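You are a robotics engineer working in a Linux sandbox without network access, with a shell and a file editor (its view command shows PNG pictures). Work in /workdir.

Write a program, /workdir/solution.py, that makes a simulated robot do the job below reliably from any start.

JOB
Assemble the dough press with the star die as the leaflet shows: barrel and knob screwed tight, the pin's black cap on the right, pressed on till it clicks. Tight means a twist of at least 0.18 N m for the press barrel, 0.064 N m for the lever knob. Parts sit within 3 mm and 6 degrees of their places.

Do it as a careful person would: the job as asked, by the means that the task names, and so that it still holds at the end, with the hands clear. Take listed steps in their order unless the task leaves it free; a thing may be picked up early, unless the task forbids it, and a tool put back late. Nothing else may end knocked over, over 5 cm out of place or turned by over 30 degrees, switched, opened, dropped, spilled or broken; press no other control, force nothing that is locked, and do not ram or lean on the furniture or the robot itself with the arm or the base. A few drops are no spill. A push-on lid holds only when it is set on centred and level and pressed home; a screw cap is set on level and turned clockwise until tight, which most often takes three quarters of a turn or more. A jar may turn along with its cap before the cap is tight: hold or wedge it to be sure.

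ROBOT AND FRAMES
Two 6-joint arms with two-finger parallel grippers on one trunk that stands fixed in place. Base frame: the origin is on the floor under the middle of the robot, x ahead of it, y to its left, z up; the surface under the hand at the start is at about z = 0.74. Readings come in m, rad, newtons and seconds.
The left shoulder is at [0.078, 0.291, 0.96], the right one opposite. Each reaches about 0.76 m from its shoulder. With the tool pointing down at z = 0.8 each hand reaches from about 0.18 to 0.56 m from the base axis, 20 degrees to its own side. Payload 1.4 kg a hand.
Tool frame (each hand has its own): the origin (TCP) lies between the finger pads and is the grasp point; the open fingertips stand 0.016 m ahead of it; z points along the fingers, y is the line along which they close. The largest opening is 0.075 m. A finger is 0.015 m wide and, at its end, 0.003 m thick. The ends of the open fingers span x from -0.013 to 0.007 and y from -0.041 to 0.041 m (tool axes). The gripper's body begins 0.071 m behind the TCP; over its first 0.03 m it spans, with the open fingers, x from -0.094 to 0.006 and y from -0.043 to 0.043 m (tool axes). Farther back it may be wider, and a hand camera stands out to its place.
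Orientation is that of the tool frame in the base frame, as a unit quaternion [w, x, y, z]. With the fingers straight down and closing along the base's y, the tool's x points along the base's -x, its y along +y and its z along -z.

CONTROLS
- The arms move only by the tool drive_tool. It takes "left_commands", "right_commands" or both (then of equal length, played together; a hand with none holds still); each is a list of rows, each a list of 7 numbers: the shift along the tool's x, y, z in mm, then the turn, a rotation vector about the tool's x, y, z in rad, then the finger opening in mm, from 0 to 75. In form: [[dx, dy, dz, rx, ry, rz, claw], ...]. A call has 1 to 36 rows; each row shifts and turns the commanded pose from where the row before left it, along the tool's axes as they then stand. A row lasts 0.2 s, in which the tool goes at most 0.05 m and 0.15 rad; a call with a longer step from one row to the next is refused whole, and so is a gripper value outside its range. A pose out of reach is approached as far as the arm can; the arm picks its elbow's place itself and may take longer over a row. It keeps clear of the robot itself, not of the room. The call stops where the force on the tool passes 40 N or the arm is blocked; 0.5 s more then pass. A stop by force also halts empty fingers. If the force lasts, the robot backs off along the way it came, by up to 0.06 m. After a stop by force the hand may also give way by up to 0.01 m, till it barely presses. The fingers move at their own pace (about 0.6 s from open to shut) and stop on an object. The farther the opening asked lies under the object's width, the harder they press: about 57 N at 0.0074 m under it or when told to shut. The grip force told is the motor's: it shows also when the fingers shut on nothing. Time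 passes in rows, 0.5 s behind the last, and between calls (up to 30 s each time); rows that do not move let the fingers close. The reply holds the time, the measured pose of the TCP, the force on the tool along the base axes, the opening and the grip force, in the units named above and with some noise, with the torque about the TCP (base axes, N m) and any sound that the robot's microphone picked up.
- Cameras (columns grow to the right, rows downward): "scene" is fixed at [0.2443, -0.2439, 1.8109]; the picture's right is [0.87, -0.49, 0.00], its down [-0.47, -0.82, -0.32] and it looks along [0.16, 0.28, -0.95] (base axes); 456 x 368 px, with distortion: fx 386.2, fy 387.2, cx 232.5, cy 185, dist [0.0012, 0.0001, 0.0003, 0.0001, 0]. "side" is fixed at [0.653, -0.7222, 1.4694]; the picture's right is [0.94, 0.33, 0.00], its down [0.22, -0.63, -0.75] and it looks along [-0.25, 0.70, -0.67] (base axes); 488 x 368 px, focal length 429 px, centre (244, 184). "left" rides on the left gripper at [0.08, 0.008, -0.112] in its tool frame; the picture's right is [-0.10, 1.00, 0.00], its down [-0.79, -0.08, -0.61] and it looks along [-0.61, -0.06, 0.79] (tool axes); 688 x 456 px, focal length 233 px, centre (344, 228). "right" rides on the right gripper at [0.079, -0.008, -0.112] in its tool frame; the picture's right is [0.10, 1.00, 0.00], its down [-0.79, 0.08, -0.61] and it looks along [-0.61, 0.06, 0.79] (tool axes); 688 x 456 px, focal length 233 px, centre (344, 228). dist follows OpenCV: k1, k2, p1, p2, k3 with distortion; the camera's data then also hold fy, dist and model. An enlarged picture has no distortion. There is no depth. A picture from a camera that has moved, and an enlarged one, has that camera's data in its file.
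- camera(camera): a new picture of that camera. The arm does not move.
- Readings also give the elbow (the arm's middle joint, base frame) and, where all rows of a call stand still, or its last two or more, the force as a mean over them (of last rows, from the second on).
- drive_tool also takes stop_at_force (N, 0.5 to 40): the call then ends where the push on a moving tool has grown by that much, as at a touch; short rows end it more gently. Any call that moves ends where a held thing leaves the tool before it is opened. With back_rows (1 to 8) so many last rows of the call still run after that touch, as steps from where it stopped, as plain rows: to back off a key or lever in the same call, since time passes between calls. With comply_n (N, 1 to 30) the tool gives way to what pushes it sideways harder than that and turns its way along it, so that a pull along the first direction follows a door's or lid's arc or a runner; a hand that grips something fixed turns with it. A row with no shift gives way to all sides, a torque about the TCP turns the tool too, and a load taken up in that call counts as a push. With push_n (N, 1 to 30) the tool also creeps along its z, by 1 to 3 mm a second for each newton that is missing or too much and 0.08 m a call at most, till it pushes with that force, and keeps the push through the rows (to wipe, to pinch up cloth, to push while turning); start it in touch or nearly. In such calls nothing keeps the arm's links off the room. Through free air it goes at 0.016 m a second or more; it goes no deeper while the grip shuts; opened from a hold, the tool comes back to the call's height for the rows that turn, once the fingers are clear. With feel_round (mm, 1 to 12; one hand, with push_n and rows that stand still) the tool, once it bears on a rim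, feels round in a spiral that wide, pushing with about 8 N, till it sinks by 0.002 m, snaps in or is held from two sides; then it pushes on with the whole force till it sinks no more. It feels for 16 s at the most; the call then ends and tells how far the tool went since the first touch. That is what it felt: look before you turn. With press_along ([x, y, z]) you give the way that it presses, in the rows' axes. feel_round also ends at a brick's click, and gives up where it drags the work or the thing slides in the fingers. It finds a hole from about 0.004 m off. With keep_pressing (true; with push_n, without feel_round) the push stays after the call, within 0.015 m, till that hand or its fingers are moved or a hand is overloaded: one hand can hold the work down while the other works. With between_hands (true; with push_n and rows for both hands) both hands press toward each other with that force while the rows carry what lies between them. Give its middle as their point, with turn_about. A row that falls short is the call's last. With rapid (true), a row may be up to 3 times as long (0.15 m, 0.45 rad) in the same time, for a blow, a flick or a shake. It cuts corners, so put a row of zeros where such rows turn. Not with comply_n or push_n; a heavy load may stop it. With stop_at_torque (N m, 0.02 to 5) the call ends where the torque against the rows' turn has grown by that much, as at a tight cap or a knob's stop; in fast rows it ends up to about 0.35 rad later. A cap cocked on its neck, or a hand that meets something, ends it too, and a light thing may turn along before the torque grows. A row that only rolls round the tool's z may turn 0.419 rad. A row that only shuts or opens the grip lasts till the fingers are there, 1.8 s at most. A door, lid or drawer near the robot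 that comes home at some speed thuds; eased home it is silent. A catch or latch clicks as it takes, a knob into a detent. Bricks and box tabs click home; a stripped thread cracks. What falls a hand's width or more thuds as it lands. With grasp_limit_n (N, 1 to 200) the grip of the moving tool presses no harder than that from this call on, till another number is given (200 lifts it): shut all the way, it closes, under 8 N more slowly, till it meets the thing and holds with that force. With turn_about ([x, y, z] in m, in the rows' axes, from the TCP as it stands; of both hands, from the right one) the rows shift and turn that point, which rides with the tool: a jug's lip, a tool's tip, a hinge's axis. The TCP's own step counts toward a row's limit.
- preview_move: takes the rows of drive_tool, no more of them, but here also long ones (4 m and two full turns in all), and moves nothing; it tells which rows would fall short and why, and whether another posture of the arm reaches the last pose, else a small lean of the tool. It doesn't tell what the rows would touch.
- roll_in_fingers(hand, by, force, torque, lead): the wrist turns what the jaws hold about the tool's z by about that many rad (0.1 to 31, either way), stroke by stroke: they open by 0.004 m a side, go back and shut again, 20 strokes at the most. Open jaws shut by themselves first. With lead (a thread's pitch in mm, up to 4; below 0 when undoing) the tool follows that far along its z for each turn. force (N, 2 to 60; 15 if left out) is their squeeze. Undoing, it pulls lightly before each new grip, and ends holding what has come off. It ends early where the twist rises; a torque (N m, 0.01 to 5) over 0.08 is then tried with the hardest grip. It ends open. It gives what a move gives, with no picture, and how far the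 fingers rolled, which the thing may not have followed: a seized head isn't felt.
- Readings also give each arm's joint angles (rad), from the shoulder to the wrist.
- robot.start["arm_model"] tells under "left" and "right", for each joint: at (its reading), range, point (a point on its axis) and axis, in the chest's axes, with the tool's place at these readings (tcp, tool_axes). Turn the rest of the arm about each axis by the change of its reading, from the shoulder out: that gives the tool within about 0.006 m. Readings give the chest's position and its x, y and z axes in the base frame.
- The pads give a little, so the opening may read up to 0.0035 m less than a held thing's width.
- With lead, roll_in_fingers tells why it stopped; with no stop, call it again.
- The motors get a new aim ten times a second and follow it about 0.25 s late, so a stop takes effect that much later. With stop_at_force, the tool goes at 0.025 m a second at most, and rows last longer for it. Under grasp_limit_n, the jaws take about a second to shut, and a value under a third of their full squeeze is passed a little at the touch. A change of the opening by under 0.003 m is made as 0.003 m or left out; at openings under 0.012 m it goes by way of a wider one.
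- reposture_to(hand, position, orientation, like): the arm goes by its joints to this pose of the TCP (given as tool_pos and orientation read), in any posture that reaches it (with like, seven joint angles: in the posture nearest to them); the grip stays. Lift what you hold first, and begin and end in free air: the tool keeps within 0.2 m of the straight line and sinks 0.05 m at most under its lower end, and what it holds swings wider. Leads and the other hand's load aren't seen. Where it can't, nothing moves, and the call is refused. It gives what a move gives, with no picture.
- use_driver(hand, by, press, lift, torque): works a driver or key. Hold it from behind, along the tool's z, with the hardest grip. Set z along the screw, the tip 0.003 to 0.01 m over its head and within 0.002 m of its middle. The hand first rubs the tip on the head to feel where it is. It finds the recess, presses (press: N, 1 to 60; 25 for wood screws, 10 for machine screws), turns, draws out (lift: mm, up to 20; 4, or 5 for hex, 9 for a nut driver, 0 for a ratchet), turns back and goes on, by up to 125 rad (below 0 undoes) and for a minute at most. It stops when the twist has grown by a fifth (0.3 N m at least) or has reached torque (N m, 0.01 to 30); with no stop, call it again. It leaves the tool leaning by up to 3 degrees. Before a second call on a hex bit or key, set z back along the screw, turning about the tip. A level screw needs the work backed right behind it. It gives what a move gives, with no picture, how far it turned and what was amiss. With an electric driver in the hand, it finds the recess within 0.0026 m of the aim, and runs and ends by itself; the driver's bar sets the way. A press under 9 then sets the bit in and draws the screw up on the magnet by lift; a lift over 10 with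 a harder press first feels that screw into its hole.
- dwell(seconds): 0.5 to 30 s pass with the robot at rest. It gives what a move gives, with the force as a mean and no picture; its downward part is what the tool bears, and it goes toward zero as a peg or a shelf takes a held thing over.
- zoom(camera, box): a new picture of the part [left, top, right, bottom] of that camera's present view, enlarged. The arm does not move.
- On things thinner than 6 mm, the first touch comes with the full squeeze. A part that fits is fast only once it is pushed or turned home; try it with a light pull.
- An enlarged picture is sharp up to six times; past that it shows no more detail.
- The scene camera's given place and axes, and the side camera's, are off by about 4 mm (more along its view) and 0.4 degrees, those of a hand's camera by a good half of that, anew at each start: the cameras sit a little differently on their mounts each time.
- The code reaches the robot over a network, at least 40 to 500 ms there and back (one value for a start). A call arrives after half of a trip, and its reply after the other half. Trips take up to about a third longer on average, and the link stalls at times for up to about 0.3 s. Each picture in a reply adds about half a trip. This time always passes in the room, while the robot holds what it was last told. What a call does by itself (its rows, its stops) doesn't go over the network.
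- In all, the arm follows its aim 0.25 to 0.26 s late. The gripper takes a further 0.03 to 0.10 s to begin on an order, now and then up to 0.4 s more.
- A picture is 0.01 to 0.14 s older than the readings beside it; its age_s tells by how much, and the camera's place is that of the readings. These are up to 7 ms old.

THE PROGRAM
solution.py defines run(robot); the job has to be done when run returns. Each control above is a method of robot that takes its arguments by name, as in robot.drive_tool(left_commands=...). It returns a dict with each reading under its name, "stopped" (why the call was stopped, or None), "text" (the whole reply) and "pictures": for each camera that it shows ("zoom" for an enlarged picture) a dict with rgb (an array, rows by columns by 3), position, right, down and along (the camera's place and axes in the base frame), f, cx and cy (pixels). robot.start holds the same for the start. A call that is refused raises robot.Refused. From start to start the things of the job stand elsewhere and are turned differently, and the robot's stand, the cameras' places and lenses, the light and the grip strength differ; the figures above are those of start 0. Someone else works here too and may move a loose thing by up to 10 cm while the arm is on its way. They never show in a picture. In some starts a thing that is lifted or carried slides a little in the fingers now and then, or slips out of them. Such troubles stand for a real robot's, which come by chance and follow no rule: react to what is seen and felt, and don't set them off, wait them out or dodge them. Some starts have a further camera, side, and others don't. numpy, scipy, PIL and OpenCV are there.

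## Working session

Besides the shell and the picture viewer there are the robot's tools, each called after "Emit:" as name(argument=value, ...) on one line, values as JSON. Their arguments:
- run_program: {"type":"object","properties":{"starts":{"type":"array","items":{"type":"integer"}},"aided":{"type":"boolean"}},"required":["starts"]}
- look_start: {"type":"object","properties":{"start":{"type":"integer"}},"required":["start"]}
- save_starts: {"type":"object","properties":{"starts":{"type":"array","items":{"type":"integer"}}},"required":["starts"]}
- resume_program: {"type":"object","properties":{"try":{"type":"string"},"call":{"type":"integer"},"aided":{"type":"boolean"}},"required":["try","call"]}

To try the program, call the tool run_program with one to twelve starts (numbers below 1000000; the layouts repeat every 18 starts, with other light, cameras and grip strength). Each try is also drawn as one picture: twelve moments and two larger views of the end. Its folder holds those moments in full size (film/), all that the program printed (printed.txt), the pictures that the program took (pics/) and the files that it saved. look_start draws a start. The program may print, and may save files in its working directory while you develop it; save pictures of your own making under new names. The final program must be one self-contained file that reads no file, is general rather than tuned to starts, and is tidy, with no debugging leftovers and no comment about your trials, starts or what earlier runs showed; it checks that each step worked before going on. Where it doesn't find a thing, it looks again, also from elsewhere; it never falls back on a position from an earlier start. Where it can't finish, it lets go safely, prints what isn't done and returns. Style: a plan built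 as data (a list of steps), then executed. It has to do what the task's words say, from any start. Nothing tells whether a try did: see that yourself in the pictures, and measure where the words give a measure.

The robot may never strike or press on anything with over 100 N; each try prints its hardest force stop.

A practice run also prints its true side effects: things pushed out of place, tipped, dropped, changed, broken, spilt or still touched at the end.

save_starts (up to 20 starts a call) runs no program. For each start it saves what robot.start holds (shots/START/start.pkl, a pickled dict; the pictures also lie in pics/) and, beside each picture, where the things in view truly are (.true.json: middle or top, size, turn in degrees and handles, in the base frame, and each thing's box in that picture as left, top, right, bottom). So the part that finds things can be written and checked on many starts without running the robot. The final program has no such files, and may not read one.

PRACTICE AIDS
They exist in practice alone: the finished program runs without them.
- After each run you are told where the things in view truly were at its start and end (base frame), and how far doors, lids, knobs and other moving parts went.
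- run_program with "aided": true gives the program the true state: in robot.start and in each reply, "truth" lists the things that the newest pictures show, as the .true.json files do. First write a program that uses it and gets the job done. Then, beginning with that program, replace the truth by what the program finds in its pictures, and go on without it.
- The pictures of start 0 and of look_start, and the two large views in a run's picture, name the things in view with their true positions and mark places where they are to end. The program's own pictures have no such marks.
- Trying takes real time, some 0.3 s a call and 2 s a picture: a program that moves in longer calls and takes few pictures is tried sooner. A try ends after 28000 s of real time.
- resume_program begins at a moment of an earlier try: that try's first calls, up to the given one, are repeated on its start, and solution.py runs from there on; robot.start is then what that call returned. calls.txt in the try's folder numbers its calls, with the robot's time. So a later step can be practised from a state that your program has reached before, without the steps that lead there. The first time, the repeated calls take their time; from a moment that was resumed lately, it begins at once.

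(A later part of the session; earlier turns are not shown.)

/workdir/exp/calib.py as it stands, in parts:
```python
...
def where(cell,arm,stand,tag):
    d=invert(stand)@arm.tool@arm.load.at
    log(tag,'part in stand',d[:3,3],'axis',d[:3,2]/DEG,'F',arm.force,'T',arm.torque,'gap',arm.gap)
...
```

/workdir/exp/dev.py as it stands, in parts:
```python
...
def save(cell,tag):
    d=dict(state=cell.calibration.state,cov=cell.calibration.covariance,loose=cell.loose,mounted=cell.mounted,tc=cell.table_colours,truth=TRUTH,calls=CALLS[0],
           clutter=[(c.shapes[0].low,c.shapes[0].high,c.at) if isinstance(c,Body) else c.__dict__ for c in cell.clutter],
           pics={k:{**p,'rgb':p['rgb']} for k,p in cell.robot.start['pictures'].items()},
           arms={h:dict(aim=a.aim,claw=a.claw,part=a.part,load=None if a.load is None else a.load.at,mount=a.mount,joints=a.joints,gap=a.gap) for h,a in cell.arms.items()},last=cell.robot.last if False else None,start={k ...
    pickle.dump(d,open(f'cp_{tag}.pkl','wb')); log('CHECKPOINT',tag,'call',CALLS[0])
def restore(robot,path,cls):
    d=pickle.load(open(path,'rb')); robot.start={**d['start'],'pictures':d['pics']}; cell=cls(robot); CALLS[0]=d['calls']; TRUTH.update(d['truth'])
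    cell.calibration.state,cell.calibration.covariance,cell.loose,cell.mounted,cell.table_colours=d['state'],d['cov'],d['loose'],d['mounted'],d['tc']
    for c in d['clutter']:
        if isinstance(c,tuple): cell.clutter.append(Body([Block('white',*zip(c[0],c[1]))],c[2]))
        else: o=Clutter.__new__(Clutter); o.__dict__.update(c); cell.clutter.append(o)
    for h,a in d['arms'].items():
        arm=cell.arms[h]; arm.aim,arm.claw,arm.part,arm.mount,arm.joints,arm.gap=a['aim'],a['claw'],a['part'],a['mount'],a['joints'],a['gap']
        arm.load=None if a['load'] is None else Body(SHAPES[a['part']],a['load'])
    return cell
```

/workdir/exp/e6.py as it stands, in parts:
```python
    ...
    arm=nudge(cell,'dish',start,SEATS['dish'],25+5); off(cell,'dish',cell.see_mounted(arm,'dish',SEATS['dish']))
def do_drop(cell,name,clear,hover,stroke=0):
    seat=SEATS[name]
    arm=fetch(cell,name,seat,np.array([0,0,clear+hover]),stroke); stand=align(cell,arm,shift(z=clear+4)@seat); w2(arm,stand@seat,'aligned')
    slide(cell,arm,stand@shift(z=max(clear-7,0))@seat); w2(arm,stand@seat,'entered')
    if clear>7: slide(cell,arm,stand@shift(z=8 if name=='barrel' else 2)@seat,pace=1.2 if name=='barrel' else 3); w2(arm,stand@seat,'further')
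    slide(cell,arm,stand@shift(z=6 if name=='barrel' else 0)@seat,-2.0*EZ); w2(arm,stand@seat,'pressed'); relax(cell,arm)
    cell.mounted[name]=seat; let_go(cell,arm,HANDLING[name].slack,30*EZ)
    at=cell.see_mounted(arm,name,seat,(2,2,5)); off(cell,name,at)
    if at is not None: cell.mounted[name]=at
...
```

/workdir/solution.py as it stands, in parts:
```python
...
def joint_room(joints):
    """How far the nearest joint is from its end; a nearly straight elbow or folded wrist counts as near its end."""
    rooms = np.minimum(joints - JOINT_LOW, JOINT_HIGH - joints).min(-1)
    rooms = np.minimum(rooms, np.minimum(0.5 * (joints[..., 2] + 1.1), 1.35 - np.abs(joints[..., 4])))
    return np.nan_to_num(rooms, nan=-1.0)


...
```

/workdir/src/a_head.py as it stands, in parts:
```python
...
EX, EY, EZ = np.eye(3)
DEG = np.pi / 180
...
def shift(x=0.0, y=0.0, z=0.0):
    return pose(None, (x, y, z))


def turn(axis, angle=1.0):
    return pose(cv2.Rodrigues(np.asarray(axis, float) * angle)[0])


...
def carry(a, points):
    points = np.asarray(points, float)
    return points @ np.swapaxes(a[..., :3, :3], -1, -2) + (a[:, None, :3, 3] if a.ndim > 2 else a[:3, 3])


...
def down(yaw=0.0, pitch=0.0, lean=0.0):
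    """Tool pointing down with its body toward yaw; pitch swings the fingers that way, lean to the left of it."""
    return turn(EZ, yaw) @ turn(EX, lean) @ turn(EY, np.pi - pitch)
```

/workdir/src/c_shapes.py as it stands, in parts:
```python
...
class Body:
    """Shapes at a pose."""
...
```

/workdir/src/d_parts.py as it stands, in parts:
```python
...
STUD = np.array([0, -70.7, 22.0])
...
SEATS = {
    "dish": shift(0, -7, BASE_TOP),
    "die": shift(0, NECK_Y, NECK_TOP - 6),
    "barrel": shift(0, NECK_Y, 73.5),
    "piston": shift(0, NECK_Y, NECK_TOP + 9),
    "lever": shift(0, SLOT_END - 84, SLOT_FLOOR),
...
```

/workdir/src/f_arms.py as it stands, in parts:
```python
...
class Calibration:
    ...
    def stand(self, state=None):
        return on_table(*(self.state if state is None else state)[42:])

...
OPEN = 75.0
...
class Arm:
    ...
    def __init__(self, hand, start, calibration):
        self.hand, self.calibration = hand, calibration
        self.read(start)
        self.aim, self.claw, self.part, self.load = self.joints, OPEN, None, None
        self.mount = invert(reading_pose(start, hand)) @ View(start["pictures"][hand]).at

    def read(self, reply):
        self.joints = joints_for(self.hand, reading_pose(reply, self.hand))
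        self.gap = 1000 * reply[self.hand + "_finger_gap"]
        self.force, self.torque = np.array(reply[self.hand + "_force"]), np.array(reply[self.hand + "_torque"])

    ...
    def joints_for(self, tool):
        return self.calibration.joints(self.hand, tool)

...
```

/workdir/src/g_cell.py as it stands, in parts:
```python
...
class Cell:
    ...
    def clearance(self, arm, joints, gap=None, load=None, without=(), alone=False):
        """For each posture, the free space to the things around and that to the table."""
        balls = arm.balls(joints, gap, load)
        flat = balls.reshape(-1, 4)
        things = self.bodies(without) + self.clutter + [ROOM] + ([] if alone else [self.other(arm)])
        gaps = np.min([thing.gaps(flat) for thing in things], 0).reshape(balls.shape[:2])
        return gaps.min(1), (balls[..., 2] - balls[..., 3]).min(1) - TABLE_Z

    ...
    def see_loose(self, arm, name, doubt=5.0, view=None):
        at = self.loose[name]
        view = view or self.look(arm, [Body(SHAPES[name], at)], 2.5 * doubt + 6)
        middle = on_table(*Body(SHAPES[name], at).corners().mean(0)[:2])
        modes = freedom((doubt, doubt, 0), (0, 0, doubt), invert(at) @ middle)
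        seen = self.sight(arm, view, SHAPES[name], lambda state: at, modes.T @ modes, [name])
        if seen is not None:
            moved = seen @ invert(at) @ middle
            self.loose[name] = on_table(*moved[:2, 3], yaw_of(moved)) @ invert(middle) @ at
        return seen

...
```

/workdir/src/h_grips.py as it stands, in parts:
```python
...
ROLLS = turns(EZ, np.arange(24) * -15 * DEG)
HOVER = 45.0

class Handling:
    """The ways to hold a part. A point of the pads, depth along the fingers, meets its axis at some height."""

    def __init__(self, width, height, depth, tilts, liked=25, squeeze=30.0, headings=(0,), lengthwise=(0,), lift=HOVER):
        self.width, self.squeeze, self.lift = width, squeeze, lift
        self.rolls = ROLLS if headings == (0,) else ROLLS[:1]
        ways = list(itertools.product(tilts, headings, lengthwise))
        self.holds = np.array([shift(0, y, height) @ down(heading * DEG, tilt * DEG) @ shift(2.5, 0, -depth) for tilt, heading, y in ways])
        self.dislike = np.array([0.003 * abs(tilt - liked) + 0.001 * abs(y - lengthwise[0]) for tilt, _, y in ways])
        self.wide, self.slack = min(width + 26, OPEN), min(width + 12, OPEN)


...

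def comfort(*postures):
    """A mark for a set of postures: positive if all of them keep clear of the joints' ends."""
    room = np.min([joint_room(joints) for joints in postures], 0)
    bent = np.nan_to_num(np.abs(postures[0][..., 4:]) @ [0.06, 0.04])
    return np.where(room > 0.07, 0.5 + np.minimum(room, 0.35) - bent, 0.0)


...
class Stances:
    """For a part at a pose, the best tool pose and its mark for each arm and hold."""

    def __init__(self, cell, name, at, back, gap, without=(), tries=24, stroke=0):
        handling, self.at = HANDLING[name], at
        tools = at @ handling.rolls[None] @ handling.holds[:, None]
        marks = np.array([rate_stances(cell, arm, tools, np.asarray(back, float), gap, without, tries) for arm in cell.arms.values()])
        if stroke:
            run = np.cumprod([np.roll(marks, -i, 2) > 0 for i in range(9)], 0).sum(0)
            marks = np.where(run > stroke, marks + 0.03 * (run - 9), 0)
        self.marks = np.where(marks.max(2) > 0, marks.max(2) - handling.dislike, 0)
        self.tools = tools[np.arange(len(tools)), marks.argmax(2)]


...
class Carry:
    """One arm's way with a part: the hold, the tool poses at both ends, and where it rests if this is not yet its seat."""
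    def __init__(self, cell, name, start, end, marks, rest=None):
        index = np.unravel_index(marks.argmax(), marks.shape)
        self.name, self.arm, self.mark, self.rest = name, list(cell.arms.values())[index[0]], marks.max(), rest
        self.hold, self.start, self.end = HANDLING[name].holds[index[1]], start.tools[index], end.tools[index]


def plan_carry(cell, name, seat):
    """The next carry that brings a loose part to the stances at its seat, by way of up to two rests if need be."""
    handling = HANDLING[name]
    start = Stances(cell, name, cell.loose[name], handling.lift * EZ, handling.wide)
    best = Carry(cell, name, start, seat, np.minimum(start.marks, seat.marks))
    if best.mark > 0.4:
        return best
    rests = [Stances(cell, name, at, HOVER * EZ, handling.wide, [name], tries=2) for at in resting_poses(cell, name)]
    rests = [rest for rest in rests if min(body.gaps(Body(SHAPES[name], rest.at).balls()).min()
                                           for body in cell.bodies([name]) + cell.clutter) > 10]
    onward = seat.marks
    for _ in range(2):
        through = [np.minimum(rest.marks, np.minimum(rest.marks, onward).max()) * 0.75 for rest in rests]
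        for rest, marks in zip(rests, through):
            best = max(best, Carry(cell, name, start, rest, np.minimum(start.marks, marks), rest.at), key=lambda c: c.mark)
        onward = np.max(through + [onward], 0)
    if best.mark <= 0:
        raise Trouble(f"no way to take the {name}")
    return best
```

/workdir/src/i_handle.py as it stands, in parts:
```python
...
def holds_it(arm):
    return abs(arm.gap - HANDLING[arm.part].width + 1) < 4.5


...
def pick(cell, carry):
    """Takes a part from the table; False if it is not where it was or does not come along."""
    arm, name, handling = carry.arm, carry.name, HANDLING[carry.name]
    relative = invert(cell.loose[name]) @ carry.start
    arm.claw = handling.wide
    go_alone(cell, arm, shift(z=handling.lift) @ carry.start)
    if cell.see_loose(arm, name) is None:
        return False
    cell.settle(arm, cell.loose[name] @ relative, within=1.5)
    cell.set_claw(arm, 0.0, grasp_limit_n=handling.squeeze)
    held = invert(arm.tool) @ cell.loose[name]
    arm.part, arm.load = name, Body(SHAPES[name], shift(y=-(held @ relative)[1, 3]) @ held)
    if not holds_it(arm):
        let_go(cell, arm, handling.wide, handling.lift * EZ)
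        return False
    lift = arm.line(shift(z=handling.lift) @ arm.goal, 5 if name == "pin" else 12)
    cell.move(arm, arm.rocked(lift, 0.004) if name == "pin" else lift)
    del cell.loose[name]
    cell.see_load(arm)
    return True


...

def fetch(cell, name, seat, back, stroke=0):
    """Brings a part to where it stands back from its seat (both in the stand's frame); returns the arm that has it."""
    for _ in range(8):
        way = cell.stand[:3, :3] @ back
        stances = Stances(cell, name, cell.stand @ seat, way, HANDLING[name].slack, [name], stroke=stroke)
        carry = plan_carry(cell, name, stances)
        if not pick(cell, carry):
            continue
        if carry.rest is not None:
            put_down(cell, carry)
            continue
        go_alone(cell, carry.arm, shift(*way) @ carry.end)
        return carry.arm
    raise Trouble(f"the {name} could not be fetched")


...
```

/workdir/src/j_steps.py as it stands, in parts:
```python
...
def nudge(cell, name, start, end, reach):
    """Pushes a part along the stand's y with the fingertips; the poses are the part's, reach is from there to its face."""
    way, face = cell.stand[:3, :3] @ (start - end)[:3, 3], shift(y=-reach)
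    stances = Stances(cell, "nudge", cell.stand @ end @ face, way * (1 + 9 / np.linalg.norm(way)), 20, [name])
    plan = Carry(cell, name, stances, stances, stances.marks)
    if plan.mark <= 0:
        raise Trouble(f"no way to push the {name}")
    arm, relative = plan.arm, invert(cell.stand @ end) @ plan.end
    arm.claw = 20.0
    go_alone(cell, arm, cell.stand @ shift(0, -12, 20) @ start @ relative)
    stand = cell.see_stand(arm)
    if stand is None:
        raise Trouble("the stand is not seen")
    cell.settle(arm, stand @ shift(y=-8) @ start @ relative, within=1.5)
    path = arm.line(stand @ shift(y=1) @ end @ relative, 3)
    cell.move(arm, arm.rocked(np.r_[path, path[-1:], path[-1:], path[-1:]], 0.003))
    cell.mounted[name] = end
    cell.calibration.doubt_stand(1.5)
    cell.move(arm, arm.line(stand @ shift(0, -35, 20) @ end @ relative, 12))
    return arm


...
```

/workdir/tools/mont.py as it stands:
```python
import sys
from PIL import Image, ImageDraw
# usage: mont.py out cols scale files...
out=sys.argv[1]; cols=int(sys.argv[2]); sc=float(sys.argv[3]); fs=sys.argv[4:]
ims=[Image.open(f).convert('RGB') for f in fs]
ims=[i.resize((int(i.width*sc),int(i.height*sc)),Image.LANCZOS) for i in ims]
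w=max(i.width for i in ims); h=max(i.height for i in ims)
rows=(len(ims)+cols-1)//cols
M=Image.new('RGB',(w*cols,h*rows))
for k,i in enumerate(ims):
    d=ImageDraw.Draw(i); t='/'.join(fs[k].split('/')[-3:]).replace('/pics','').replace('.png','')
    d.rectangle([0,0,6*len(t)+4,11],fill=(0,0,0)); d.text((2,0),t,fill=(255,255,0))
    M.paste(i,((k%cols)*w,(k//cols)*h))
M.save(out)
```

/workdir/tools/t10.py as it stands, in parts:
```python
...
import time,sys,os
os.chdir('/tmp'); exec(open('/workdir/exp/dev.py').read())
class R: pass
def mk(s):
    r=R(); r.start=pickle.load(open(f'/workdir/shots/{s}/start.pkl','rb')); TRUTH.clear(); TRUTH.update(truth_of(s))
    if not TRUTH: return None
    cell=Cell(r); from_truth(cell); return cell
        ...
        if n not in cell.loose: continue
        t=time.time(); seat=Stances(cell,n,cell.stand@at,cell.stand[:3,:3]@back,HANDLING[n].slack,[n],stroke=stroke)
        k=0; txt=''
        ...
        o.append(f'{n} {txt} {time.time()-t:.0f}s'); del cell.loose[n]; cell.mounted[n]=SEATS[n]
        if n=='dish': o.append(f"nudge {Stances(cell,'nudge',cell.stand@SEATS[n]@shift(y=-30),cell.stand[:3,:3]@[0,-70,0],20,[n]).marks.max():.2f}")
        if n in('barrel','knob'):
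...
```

```bash
cd /workdir; python3 - <<'E'
p='src/h_grips.py'; s=open(p).read()
a=s.index('class Handling:'); b=s.index('def comfort')
s=s[:a]+'''def holds(width, point, depth, tilts, liked=25, headings=(0,), dislike=0.0):
    """Ways to hold a part: the middle of the pads, depth along the fingers, meets a point of it."""
    return [(shift(*point) @ down(heading * DEG, tilt * DEG) @ shift(2.5, 0, -depth), width, dislike + 0.003 * abs(tilt - liked))
            for tilt in tilts for heading in headings]


class Handling:
    """The ways to hold a part; those of makeshift only serve to shift it on the table."""

    def __init__(self, ways, makeshift=(), squeeze=30.0, lift=HOVER, spare=26.0, rolls=ROLLS):
        self.holds, self.widths, self.dislike = map(np.array, zip(*ways, *makeshift))
        self.proper = np.arange(len(self.holds)) < len(ways)
        self.squeeze, self.lift, self.rolls = squeeze, lift, rolls
        self.wide, self.slack = min(self.widths[0] + spare, OPEN), self.widths[0] + 12


HANDLING = {
    "dish": Handling(holds(54, (0, 0, 15), 9, range(0, 51, 10)), squeeze=15.0),
    "die": Handling(holds(43, (0, 0, 11), 11.5, range(0, 46, 5))),
    "barrel": Handling(holds(49.5, (0, 0, 50), 4, range(-60, 141, 10))
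                       + holds(49.5, (0, 0, 46), 11, range(-60, 141, 10), dislike=0.05), spare=15.0),
    "piston": Handling(holds(24, (0, 0, 66), 6, range(0, 71, 10))),
    "lever": Handling([way for y in (0, 20, -20) for way in
                       holds(16, (0, y, 11.5), 9, range(-20, 41, 10), headings=(90, -90), dislike=0.001 * abs(y))],
                      holds(8, STUD + 6 * EZ, 12, (15, 30), headings=range(0, 360, 30), dislike=0.25),
                      squeeze=45.0, rolls=ROLLS[:1]),
    "pin": Handling(holds(22, (0, 0, 63), 10, range(0, 56, 5)), squeeze=60.0, lift=60.0),
    "cap": Handling(holds(22, (0, 0, 11), 10, range(0, 46, 5)), squeeze=60.0),
    "knob": Handling(holds(34, (0, 0, 17), 7, range(0, 61, 10))),
    "nudge": Handling(holds(20, (0, 0, 11), 15, range(20, 46, 5), 30, headings=(90,)), rolls=ROLLS[:1]),
}


'''+s[b:]
s=s.replace("def __init__(self, cell, name, at, back, gap, without=(), tries=24, stroke=0):","def __init__(self, cell, name, at, back, gap, without=(), tries=24):")
s=s.replace('''        if stroke:
            run = np.cumprod([np.roll(marks, -i, 2) > 0 for i in range(9)], 0).sum(0)
            marks = np.where(run > stroke, marks + 0.03 * (run - 9), 0)
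''','')
s=s.replace("        self.hold, self.start, self.end = HANDLING[name].holds[index[1]], start.tools[index], end.tools[index]","        self.hold, self.width = HANDLING[name].holds[index[1]], HANDLING[name].widths[index[1]]\n        self.start, self.end = start.tools[index], end.tools[index]")
s=s.replace('''    start = Stances(cell, name, cell.loose[name], handling.lift * EZ, handling.wide)
    best = Carry(cell, name, start, seat, np.minimum(start.marks, seat.marks))''','''    start = Stances(cell, name, cell.loose[name], handling.lift * EZ, handling.wide)
    onward = seat.marks * handling.proper
    best = Carry(cell, name, start, seat, np.minimum(start.marks, onward))''').replace("    onward = seat.marks\n    for _","    for _")
open(p,'w').write(s)
p='src/i_handle.py'; s=open(p).read()
s=s.replace("abs(arm.gap - HANDLING[arm.part].width + 1) < 4.5","abs(arm.gap - arm.width + 1) < 4.5")
s=s.replace("arm.part, arm.load = name, Body(","arm.part, arm.width, arm.load = name, carry.width, Body(")
s=s.replace("def fetch(cell, name, seat, back, stroke=0):","def fetch(cell, name, seat, back):").replace(", [name], stroke=stroke)",", [name])")
open(p,'w').write(s)
p='src/f_arms.py'; s=open(p).read()
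s=s.replace("self.aim, self.claw, self.part, self.load = self.joints, OPEN, None, None","self.aim, self.claw, self.part, self.width, self.load = self.joints, OPEN, None, 0.0, None")
open(p,'w').write(s)
p='exp/dev.py'; s=open(p).read()
s=s.replace("joints=a.joints,gap=a.gap)","joints=a.joints,gap=a.gap,width=a.width)").replace("        arm.load=None if a['load']","        arm.width=a['width']; arm.load=None if a['load']")
open(p,'w').write(s)
p='exp/e6.py'; s=open(p).read(); s=s.replace(",stroke=0):","):").replace(",stroke);",");"); open(p,'w').write(s)
p='tools/t10.py'; s=open(p).read(); s=s.replace(",stroke=stroke",""); open(p,'w').write(s)
E
cd tools; python3 t10.py 0 10 11 17 12; cat > t12.py <<'E'
from t10 import *
cell=mk(0); H=HANDLING['nudge']; T=cell.stand@SEATS['dish']@shift(y=-30)@H.holds
for arm in cell.arms.values():
  for s in (0,.4,1):
    q=arm.joints_for(shift(*cell.stand[:3,:3]@[0,-70*s,0])@T); print(arm.hand,s,joint_room(q),*cell.clearance(arm,q,20,without=['dish'],alone=True))
E
python3 t12.py
```

```text
0 [488.  72.] -90 dish l40(0.73) 0s | nudge 0.00 | die l30(0.78) 0s | barrel r130(0.39)>r80(0.59) 2s | turn l 30 135 | piston r50(0.72) 0s | lever l20(0.73) 0s | pin l30(0.58) 0s | cap r25(0.70) 0s | knob l30(0.83) 0s | turn l 30 120
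10 [548.  19.] -94 dish l30(0.76) 0s | nudge 0.00 | die l35(0.77) 0s | barrel r110(0.25)>l80(0.58) 3s | turn l 40 75 | piston r50(0.71) 0s | lever l-10(0.42)>l30(0.56) 2s | pin l30(0.57) 0s | cap r25(0.70) 0s | knob l40(0.80) 0s | turn l 40 90
11 [511.  23.] -84 dish r30(0.75) 0s | nudge 0.00 | die r30(0.78) 0s | barrel r120(0.31)>l70(0.50) 3s | turn l 40 105 | piston r40(0.75) 0s | lever l30(0.65) 0s | pin l30(0.67) 0s | cap r30(0.68) 0s | knob r30(0.82) 0s | turn l 30 105
17 [463. 119.] -83 dish l30(0.75) 0s | nudge 0.00 | die l30(0.78) 0s | barrel r120(0.42)>l70(0.55) 3s | turn l 30 135 | piston r50(0.71) 0s | lever l30(0.29)>l20(0.74) 3s | pin l30(0.60) 0s | cap r25(0.70) 0s | knob l30(0.83) 0s | turn l 30 135
12 [402.  56.] 81 dish l0(0.47) 0s | nudge 0.00 | die r20(0.76) 0s | barrel r-60(0.26) 3s | turn l 10 90 | piston r30(0.76) 0s | lever l20(0.78) 0s | pin X seat 0.42 0s | cap r15(0.49)>l35(0.66) 0s | knob l30(0.82) 0s | turn l 30 105
left 0 [0.58 0.64 0.69 0.74 0.78 0.82] [-6.38 -5.67 -4.41 -3.85 -2.75 -2.36] [26.92 26.31 25.73 25.19 24.69 24.24]
left 0.4 [0.65 0.7  0.74 0.79 0.83 0.84] [5.62 6.71 6.13 5.59 5.09 4.64] [26.92 26.31 25.73 25.19 24.69 24.24]
left 1 [0.73 0.78 0.82 0.86 0.79 0.72] [9.43 9.23 8.53 7.83 7.13 6.43] [26.92 26.31 25.73 25.19 24.69 24.24]
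right 0 [0.21 0.29 0.36 0.42 0.47 0.52] [-6.38 -5.67 -4.41 -3.85 -2.75 -2.36] [26.92 26.31 25.73 25.19 24.69 24.24]
right 0.4 [0.31 0.37 0.43 0.48 0.53 0.57] [5.62 6.71 6.13 5.59 5.09 4.64] [26.92 26.31 25.73 25.19 24.69 24.24]
right 1 [0.42 0.47 0.51 0.55 0.59 0.63] [9.43 9.23 8.53 7.83 7.13 6.43] [26.92 26.31 25.73 25.19 24.69 24.24]
```

```bash
cd /workdir; python3 - <<'E'
p='src/h_grips.py'; s=open(p).read()
s=s.replace('''    "nudge": Handling(holds(20, (0, 0, 11), 15, range(20, 46, 5), 30, headings=(90,)), rolls=ROLLS[:1]),
''','''    "nudge": Handling([(shift(0, -2.3, 10) @ down(90 * DEG, tilt * DEG) @ turn(EZ, roll * DEG) @ shift(z=-16), 0, 0.003 * abs(tilt - 40))
                       for tilt in range(25, 66, 10) for roll in (90, -90)], rolls=ROLLS[:1]),
''')
open(p,'w').write(s)
p='src/j_steps.py'; s=open(p).read()
s=s.replace("np.linalg.norm(way)), 20, [name])","np.linalg.norm(way)), 0, [name])").replace("arm.claw = 20.0","arm.claw = 0.0")
open(p,'w').write(s)
p='exp/e6.py'; s=open(p).read(); s=s.replace("25+5","27"); open(p,'w').write(s)
p='tools/t10.py'; s=open(p).read(); s=s.replace("shift(y=-30)","shift(y=-27)").replace("[0,-70,0],20,","[0,-70,0],0,"); open(p,'w').write(s)
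E
python3 tools/build.py exp/dev.py exp/calib.py exp/e6.py; cd tools; python3 t10.py 0 2 8 9 15 | cut -c1-70
```

```text
0 [488.  72.] -90 dish l40(0.73) 0s | nudge 0.69 | die l30(0.78) 0s | 
2 [550.  -4.] -80 dish r30(0.76) 0s | nudge 0.69 | die l35(0.77) 0s | 
8 [415.  34.] -86 dish l30(0.73) 0s | nudge 0.68 | die l30(0.78) 0s | 
9 [517.  52.] -82 dish l30(0.73) 0s | nudge 0.68 | die r35(0.77) 0s | 
15 [505.  33.] -96 dish l30(0.75) 0s | nudge 0.69 | die l25(0.78) 0s |
```

Emit:
run_program(starts=[0,7], aided=true)

```text
start 0: the program crashed; ended at 63 s after 37 calls; force stops 0; side effects: none; picture: runs/011_start0/film.png
truly, at the start (base frame, m): press stand middle [0.488, 0.072, 0.837], turned -90.0 degrees; catch dish middle [0.634, 0.193, 0.751], turned 121.0 degrees; star die middle [0.325, -0.003, 0.747], turned 147.0 degrees; press piston middle [0.591, -0.231, 0.777], turned -70.0 degrees; press lever middle [0.308, 0.255, 0.756], turned 178.0 degrees; pivot pin middle [0.418, 0.215, 0.78], turned 63.0 degrees; press barrel middle [0.585, -0.085, 0.766], turned 24.0 degrees; pin cap middle [0.438, -0.214, 0.749], turned -80.0 degrees; lever knob middle [0.456, -0.069, 0.757], turned 126.0 degrees; salt dough tub middle [0.358, -0.38, 0.771], turned -78.0 degrees; pin block middle [0.418, 0.215, 0.762], turned -117.0 degrees; brown carton left bottom flap middle [0.323, -0.565, 0.748], turned to 0.0 degrees (shut 90.0, open 0.0); brown carton front bottom flap middle [0.319, -0.595, 0.742], turned to 0.0 degrees (shut 90.0, open 0.0); brown carton left wall middle [0.403, -0.565, 0.748], turned to 2.0 degrees (shut 90.0, open 0.0); play colour box middle [0.483, -0.375, 0.765], turned -97.0 degrees; brown carton middle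 [0.403, -0.595, 0.742], turned -90.0 degrees
truly, at the end (base frame, m): press stand middle [0.488, 0.072, 0.837], turned -90.0 degrees; catch dish middle [0.646, 0.101, 0.751], turned 132.0 degrees; star die middle [0.325, -0.003, 0.747], turned 147.0 degrees; press piston middle [0.591, -0.231, 0.777], turned -70.0 degrees; press lever middle [0.308, 0.255, 0.756], turned 178.0 degrees; pivot pin middle [0.418, 0.215, 0.78], turned 63.0 degrees; press barrel middle [0.585, -0.085, 0.766], turned 24.0 degrees; pin cap middle [0.438, -0.214, 0.749], turned -80.0 degrees; lever knob middle [0.456, -0.069, 0.757], turned 126.0 degrees; pin block middle [0.418, 0.215, 0.762], turned -117.0 degrees; salt dough tub middle [0.358, -0.38, 0.771], turned -78.0 degrees; noodle die middle [0.328, -0.15, 0.747], turned 90.0 degrees; play colour box middle [0.483, -0.375, 0.765], turned -97.0 degrees; brown carton left bottom flap middle [0.323, -0.565, 0.748], turned to 0.0 degrees (shut 90.0, open 0.0); dough press leaflet middle [0.77, -0.163, 0.873], turned -93.0 degrees; brown carton front bottom flap middle [0.319, -0.595, 0.742], turned to 0.0 degrees (shut 90.0, open 0.0)
truly, parts that move: brown carton left bottom flap turns from 90 (shut) to 0 (open) degrees: 0 at the start, 0 to 0 on the way, 0 at the end; brown carton front bottom flap turns from 90 (shut) to 0 (open) degrees: 0 at the start, 0 to 0 on the way, 0 at the end; brown carton left wall turns from 90 (shut) to 0 (open) degrees: 2 at the start, 2 to 2 on the way, 2 at the end; door lever turns from 0 (shut) to 40 (open) degrees: -0 at the start, -0 to -0 on the way, -0 at the end
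Traceback (most recent call last):
  File "solution.py", line 1460, in run
    do_dish(cell); save(cell,'dish')
    ~~~~~~~^^^^^^
  File "solution.py", line 1445, in do_dish
    arm=fetch(cell,'dish',start,np.array([0,0,35.])); stand=align(cell,arm,shift(z=6)@start,within=1.2); w2(arm,stand@start,'aligned')
  File "solution.py", line 1234, in fetch
    raise Trouble(f"the {name} could not be fetched")
<run_path>.Trouble: the dish could not be fetched

start 7: the program ran to its end; ended at 171 s after 99 calls; force stops 0; side effects: none; picture: runs/011_start7/film.png
truly, at the start (base frame, m): press stand middle [0.496, 0.088, 0.837], turned -88.0 degrees; catch dish middle [0.326, 0.316, 0.751], turned -92.0 degrees; star die middle [0.31, -0.022, 0.747], turned 122.0 degrees; press piston middle [0.44, -0.127, 0.777], turned 175.0 degrees; press lever middle [0.445, 0.376, 0.756], turned 55.0 degrees; pivot pin middle [0.544, 0.265, 0.78], turned 51.0 degrees; press barrel middle [0.528, -0.046, 0.775], turned 87.0 degrees; pin cap middle [0.443, -0.027, 0.749], turned -164.0 degrees; lever knob middle [0.382, -0.013, 0.757], turned 116.0 degrees; salt dough tub middle [0.358, -0.33, 0.771], turned -78.0 degrees; brown carton left bottom flap middle [0.323, -0.515, 0.748], turned to 0.0 degrees (shut 90.0, open 0.0); brown carton front bottom flap middle [0.319, -0.545, 0.742], turned to 0.0 degrees (shut 90.0, open 0.0); brown carton left wall middle [0.403, -0.515, 0.748], turned to 2.0 degrees (shut 90.0, open 0.0); play colour box middle [0.483, -0.325, 0.765], turned -97.0 degrees; brown carton left top flap middle [0.483, -0.515, 0.748], turned to 0.0 degrees (shut 90.0, open 0.0); pin block middle [0.544, 0.265, 0.762], turned -129.0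 degrees
truly, at the end (base frame, m): press stand middle [0.496, 0.088, 0.837], turned -88.0 degrees; catch dish middle [0.488, 0.089, 0.771], turned -114.0 degrees; star die middle [0.488, 0.088, 0.826], turned 166.0 degrees; press piston middle [0.44, -0.127, 0.777], turned 175.0 degrees; press lever middle [0.445, 0.376, 0.756], turned 55.0 degrees; pivot pin middle [0.544, 0.265, 0.78], turned 51.0 degrees; press barrel middle [0.488, 0.088, 0.856], turned 103.0 degrees; pin cap middle [0.443, -0.027, 0.749], turned -164.0 degrees; lever knob middle [0.382, -0.013, 0.757], turned 116.0 degrees; pin block middle [0.544, 0.265, 0.762], turned -129.0 degrees; door lever middle [0.089, 0.572, 1.021], turned to -0.0 degrees (shut 0.0, open 40.0); dough press leaflet middle [0.759, 0.044, 0.873], turned -83.0 degrees; noodle die middle [0.328, -0.1, 0.747], turned 90.0 degrees; play colour box middle [0.483, -0.325, 0.765], turned -97.0 degrees
truly, parts that move: brown carton left bottom flap turns from 90 (shut) to 0 (open) degrees: 0 at the start, 0 to 0 on the way, 0 at the end; brown carton front bottom flap turns from 90 (shut) to 0 (open) degrees: 0 at the start, 0 to 0 on the way, 0 at the end; brown carton left wall turns from 90 (shut) to 0 (open) degrees: 2 at the start, 2 to 2 on the way, 2 at the end; brown carton left top flap turns from 90 (shut) to 0 (open) degrees: 0 at the start, 0 to 0 on the way, 0 at the end; door lever turns from 0 (shut) to 40 (open) degrees: -0 at the start, -0 to -0 on the way, -0 at the end
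```

```bash
cd /workdir; cut -c1-150 runs/011_start7/log.txt | tail -n +7; sed -n 7,10p runs/011_start0/log.txt | cut -c1-150
```

```text
[15 26s] CHECKPOINT cal call 15
[18 32s]    fit 007_dish sup 0.77 cov 0.69 n 438 f 697 moved [-2.1 -0.4 -0.4 -0.3  0.3 -0.2] sd [0.1 0.2 0.2 0.2 0.2 5. ]
[22 39s]    fit 008_dish sup 0.70 cov 0.81 n 685 f 954 moved [-0.1  0.9 -0.1  0.1  0.5 -0. ] sd [0.1 0.1 0.1 0.1 0.1 0.7]
[24 41s]    fit 009_stand sup 0.77 cov 0.97 n 291 f 293 moved [ 0.6 -0.6  0.1  0.2 -0.1  0.1] sd [0.2 0.3 0.3 0.2 0.2 0.1]
[25 41s]    fit 010_dish sup 0.66 cov 0.85 n 675 f 943 moved [-0.4  0.8  0.1 -0.   0.1 -0. ] sd [0.1 0.1 0.1 0.1 0.1 0.7]
[29 49s]    fit 011_stand sup 0.65 cov 0.94 n 272 f 296 moved [-1.4  0.7 -0.3 -0.3  0.   0.4] sd [0.2 0.3 0.3 0.2 0.2 0.1]
[30 49s]    fit 012_dish sup 0.75 cov 0.86 n 691 f 966 moved [ 1.  -1.5 -0.1 -0.1 -0.1 -0. ] sd [0.1 0.1 0.1 0.1 0.1 0.7]
[31 52s] aligned [ 0.58 -0.37  5.68] axis [ 0.01 -0.06] F [-1.3  0.2 -0.4] T [-0.05 -0.01 -0.04] gap 53.4
[32 55s] down [ 0.22 -1.15  0.86] axis [-0.24 -0.05] F [-0.5  0.3  1.7] T [ 0.01 -0.06 -0.03] gap 53.4
[38 65s]    fit 013_stand sup 0.86 cov 0.95 n 798 f 382 moved [-1.5 -3.1 -1.4 -0.2  0.1 -0.6] sd [0.1 0.2 0.1 0.1 0.1 0.1]
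[43 78s]    fit 014_stand sup 0.87 cov 0.97 n 774 f 330 moved [-0.1 -0.8  1.2 -0.2  0.1 -0.2] sd [0.1 0.1 0.1 0.1 0.1 0.1]
[44 78s]    fit 015_dish sup 0.82 cov 0.86 n 259 f 699 moved [-1.2 -0.1  1.3  0.7  0.4 -0. ] sd [0.2 0.3 0.3 0.4 0.4 2. ]
[44 78s] SEAT dish [-1.24 -0.15  1.31] tilt 0.8
[44 78s] CHECKPOINT dish call 44
[47 86s]    fit 016_die sup 0.96 cov 0.92 n 300 f 699 moved [ 1.1  1.3  0.6  0.1 -0.1 -0. ] sd [0.2 0.1 0.2 0.2 0.2 5. ]
[53 98s]    fit 017_die sup 0.86 cov 0.87 n 426 f 1162 moved [ 0.1  0.4  0.7  0.1 -0.2 -0. ] sd [0.2 0.1 0.1 0.1 0.1 0.7]
[55 100s]    fit 018_stand sup 0.96 cov 0.97 n 348 f 297 moved [-0.1  2.   0.3 -0.1  0.   0.7] sd [0.1 0.4 0.3 0.2 0.1 0.1]
[56 100s]    fit 019_die sup 0.88 cov 0.87 n 424 f 1168 moved [ 0.2 -0.  -0.4  0.1  0.1  0. ] sd [0.2 0.1 0.1 0.1 0.1 0.7]
[60 108s]    fit 020_stand sup 0.86 cov 0.97 n 227 f 233 moved [ 0.3  0.5  0.2 -0.1 -0.   0. ] sd [0.1 0.5 0.4 0.3 0.1 0.1]
[61 108s]    fit 021_die sup 0.84 cov 0.90 n 424 f 1168 moved [ 0.2  0.   0.1 -0.1 -0.   0. ] sd [0.2 0.1 0.1 0.1 0.1 0.7]
[64 116s] aligned [-0.3   0.32 10.34] axis [-0.1  -0.16] F [-0.4 -0.6 -0.3] T [ 0.03  0.01 -0.02] gap 41.7
[65 119s] entered [0.38 0.32 4.67] axis [ 0.09 -0.27] F [ 0.  -0.5  0.8] T [ 0.01  0.03 -0.01] gap 41.7
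[66 121s] pressed [-0.47 -0.34  2.67] axis [ 0.07 -0.27] F [ 0.7 -0.1  1.8] T [ 0.05 -0.05  0.04] gap 41.7
[70 124s]    fit 022_stand sup 0.92 cov 0.96 n 342 f 280 moved [ 0.7  0.5  0.8 -0.1 -0.   0.2] sd [0.1 0.4 0.2 0.2 0.1 0.1]
[71 124s]    fit 023_die sup 0.94 cov 0.94 n 313 f 699 moved [ 0.4  0.6 -0.3  0.3  0.   0. ] sd [0.1 0.3 0.2 0.2 0.2 2. ]
[71 124s] SEAT die [ 0.42  0.55 -0.28] tilt 0.3
[71 124s] CHECKPOINT die call 71
[74 131s]    fit 024_barrel sup 0.92 cov 0.94 n 340 f 504 moved [-0.3 -1.1 -2.2 -0.2 -0.1  0.2] sd [0.1 0.1 0.1 0.1 0.1 5. ]
[80 142s]    fit 025_barrel sup 0.68 cov 0.90 n 456 f 583 moved [-0.1  1.5 -0.3  0.2 -0.2  0. ] sd [0.1 0.1 0.1 0.2 0.1 0.7]
[82 144s]    fit 026_stand sup 0.95 cov 0.96 n 490 f 366 moved [-1.9  0.8 -0.1 -0.2  0.   0.3] sd [0.2 0.2 0.2 0.1 0.1 0.1]
[83 144s]    fit 027_barrel sup 0.72 cov 0.92 n 452 f 574 moved [-0.1  0.1  0.1 -0.   0.1 -0. ] sd [0.1 0.1 0.1 0.1 0.1 0.7]
[87 152s]    fit 028_stand sup 0.96 cov 0.95 n 492 f 338 moved [ 0.9  0.9  0.6 -0.3 -0.1 -0. ] sd [0.1 0.1 0.2 0.1 0.1 0.1]
[88 152s]    fit 029_barrel sup 0.73 cov 0.91 n 452 f 577 moved [-0.   0.  -0.3  0.   0.  -0. ] sd [0.1 0.1 0.1 0.1 0.1 0.7]
[91 160s] aligned [-0.57  0.21 23.29] axis [ 0.27 -0.08] F [ 0.1  1.2 -0.2] T [0.02 0.   0.  ] gap 48.4
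[92 163s] entered [-2.2   2.69 19.81] axis [ 0.56 -0.8 ] F [-0.2  0.  -0.1] T [ 0.    0.01 -0.06] gap 48.4
[93 165s] further [-3.9   5.43 19.61] axis [ 0.99 -1.57] F [ 0.5 -1.   0.4] T [-0.02  0.04 -0.03] gap 48.4
[94 168s] pressed [-4.54  4.77 19.  ] axis [ 1.15 -0.99] F [1.  0.7 5.4] T [-0.16  0.18 -0.01] gap 48.4
[98 171s]    fit 030_stand sup 0.94 cov 0.98 n 544 f 375 moved [-0.1  1.2  0.3  0.1  0.1 -0.2] sd [0.2 0.2 0.2 0.1 0.1 0.1]
[99 171s]    fit 031_barrel sup 0.90 cov 0.94 n 357 f 480 moved [-0.1  0.3  7.3  0.2  0.3  0. ] sd [0.1 0.1 0.1 0.2 0.2 2. ]
[99 171s] SEAT barrel [-0.15  0.26  7.26] tilt 0.4
[99 171s] CHECKPOINT barrel call 99
[99 171s] real 287.3832755088806
[15 29s] CHECKPOINT cal call 15
[18 36s]    fit 007_dish sup 0.84 cov 0.75 n 421 f 697 moved [ 0.2 -0.1 -0.9 -0.3  0.1 -0. ] sd [0.2 0.2 0.2 0.2 0.2 5. ]
[25 52s]    fit 008_dish sup 0.00 cov 0.00 n 460 f 697 moved [ 0.1  1.  -0.   0.  -0.   0. ] sd [1.3 1.2 0.9 0.3 0.3 5. ]
[27 54s]    fit 009_dish sup 0.00 cov 0.00 n 458 f 697 moved [-0.1  0.4  0.  -0.   0.  -0. ] sd [1.4 1.3 0.9 0.3 0.3 5. ]
```

```bash
cd /workdir; python3 tools/mont.py view/a.png 3 0.9 runs/011_start7/fits/028*.jpg runs/011_start7/fits/029*.jpg runs/011_start7/fits/030*.jpg runs/011_start7/film/1[01]*.png runs/011_start0/film/0[678]*.png; sed -n 18,25p runs/011_start0/calls.txt
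```

```text
18 36.7 s zoom
19 40.1 s drive_tool
20 42.7 s drive_tool
21 48.3 s drive_tool
22 49.7 s drive_tool
23 51.0 s drive_tool
24 52.3 s drive_tool
25 52.5 s zoom
```

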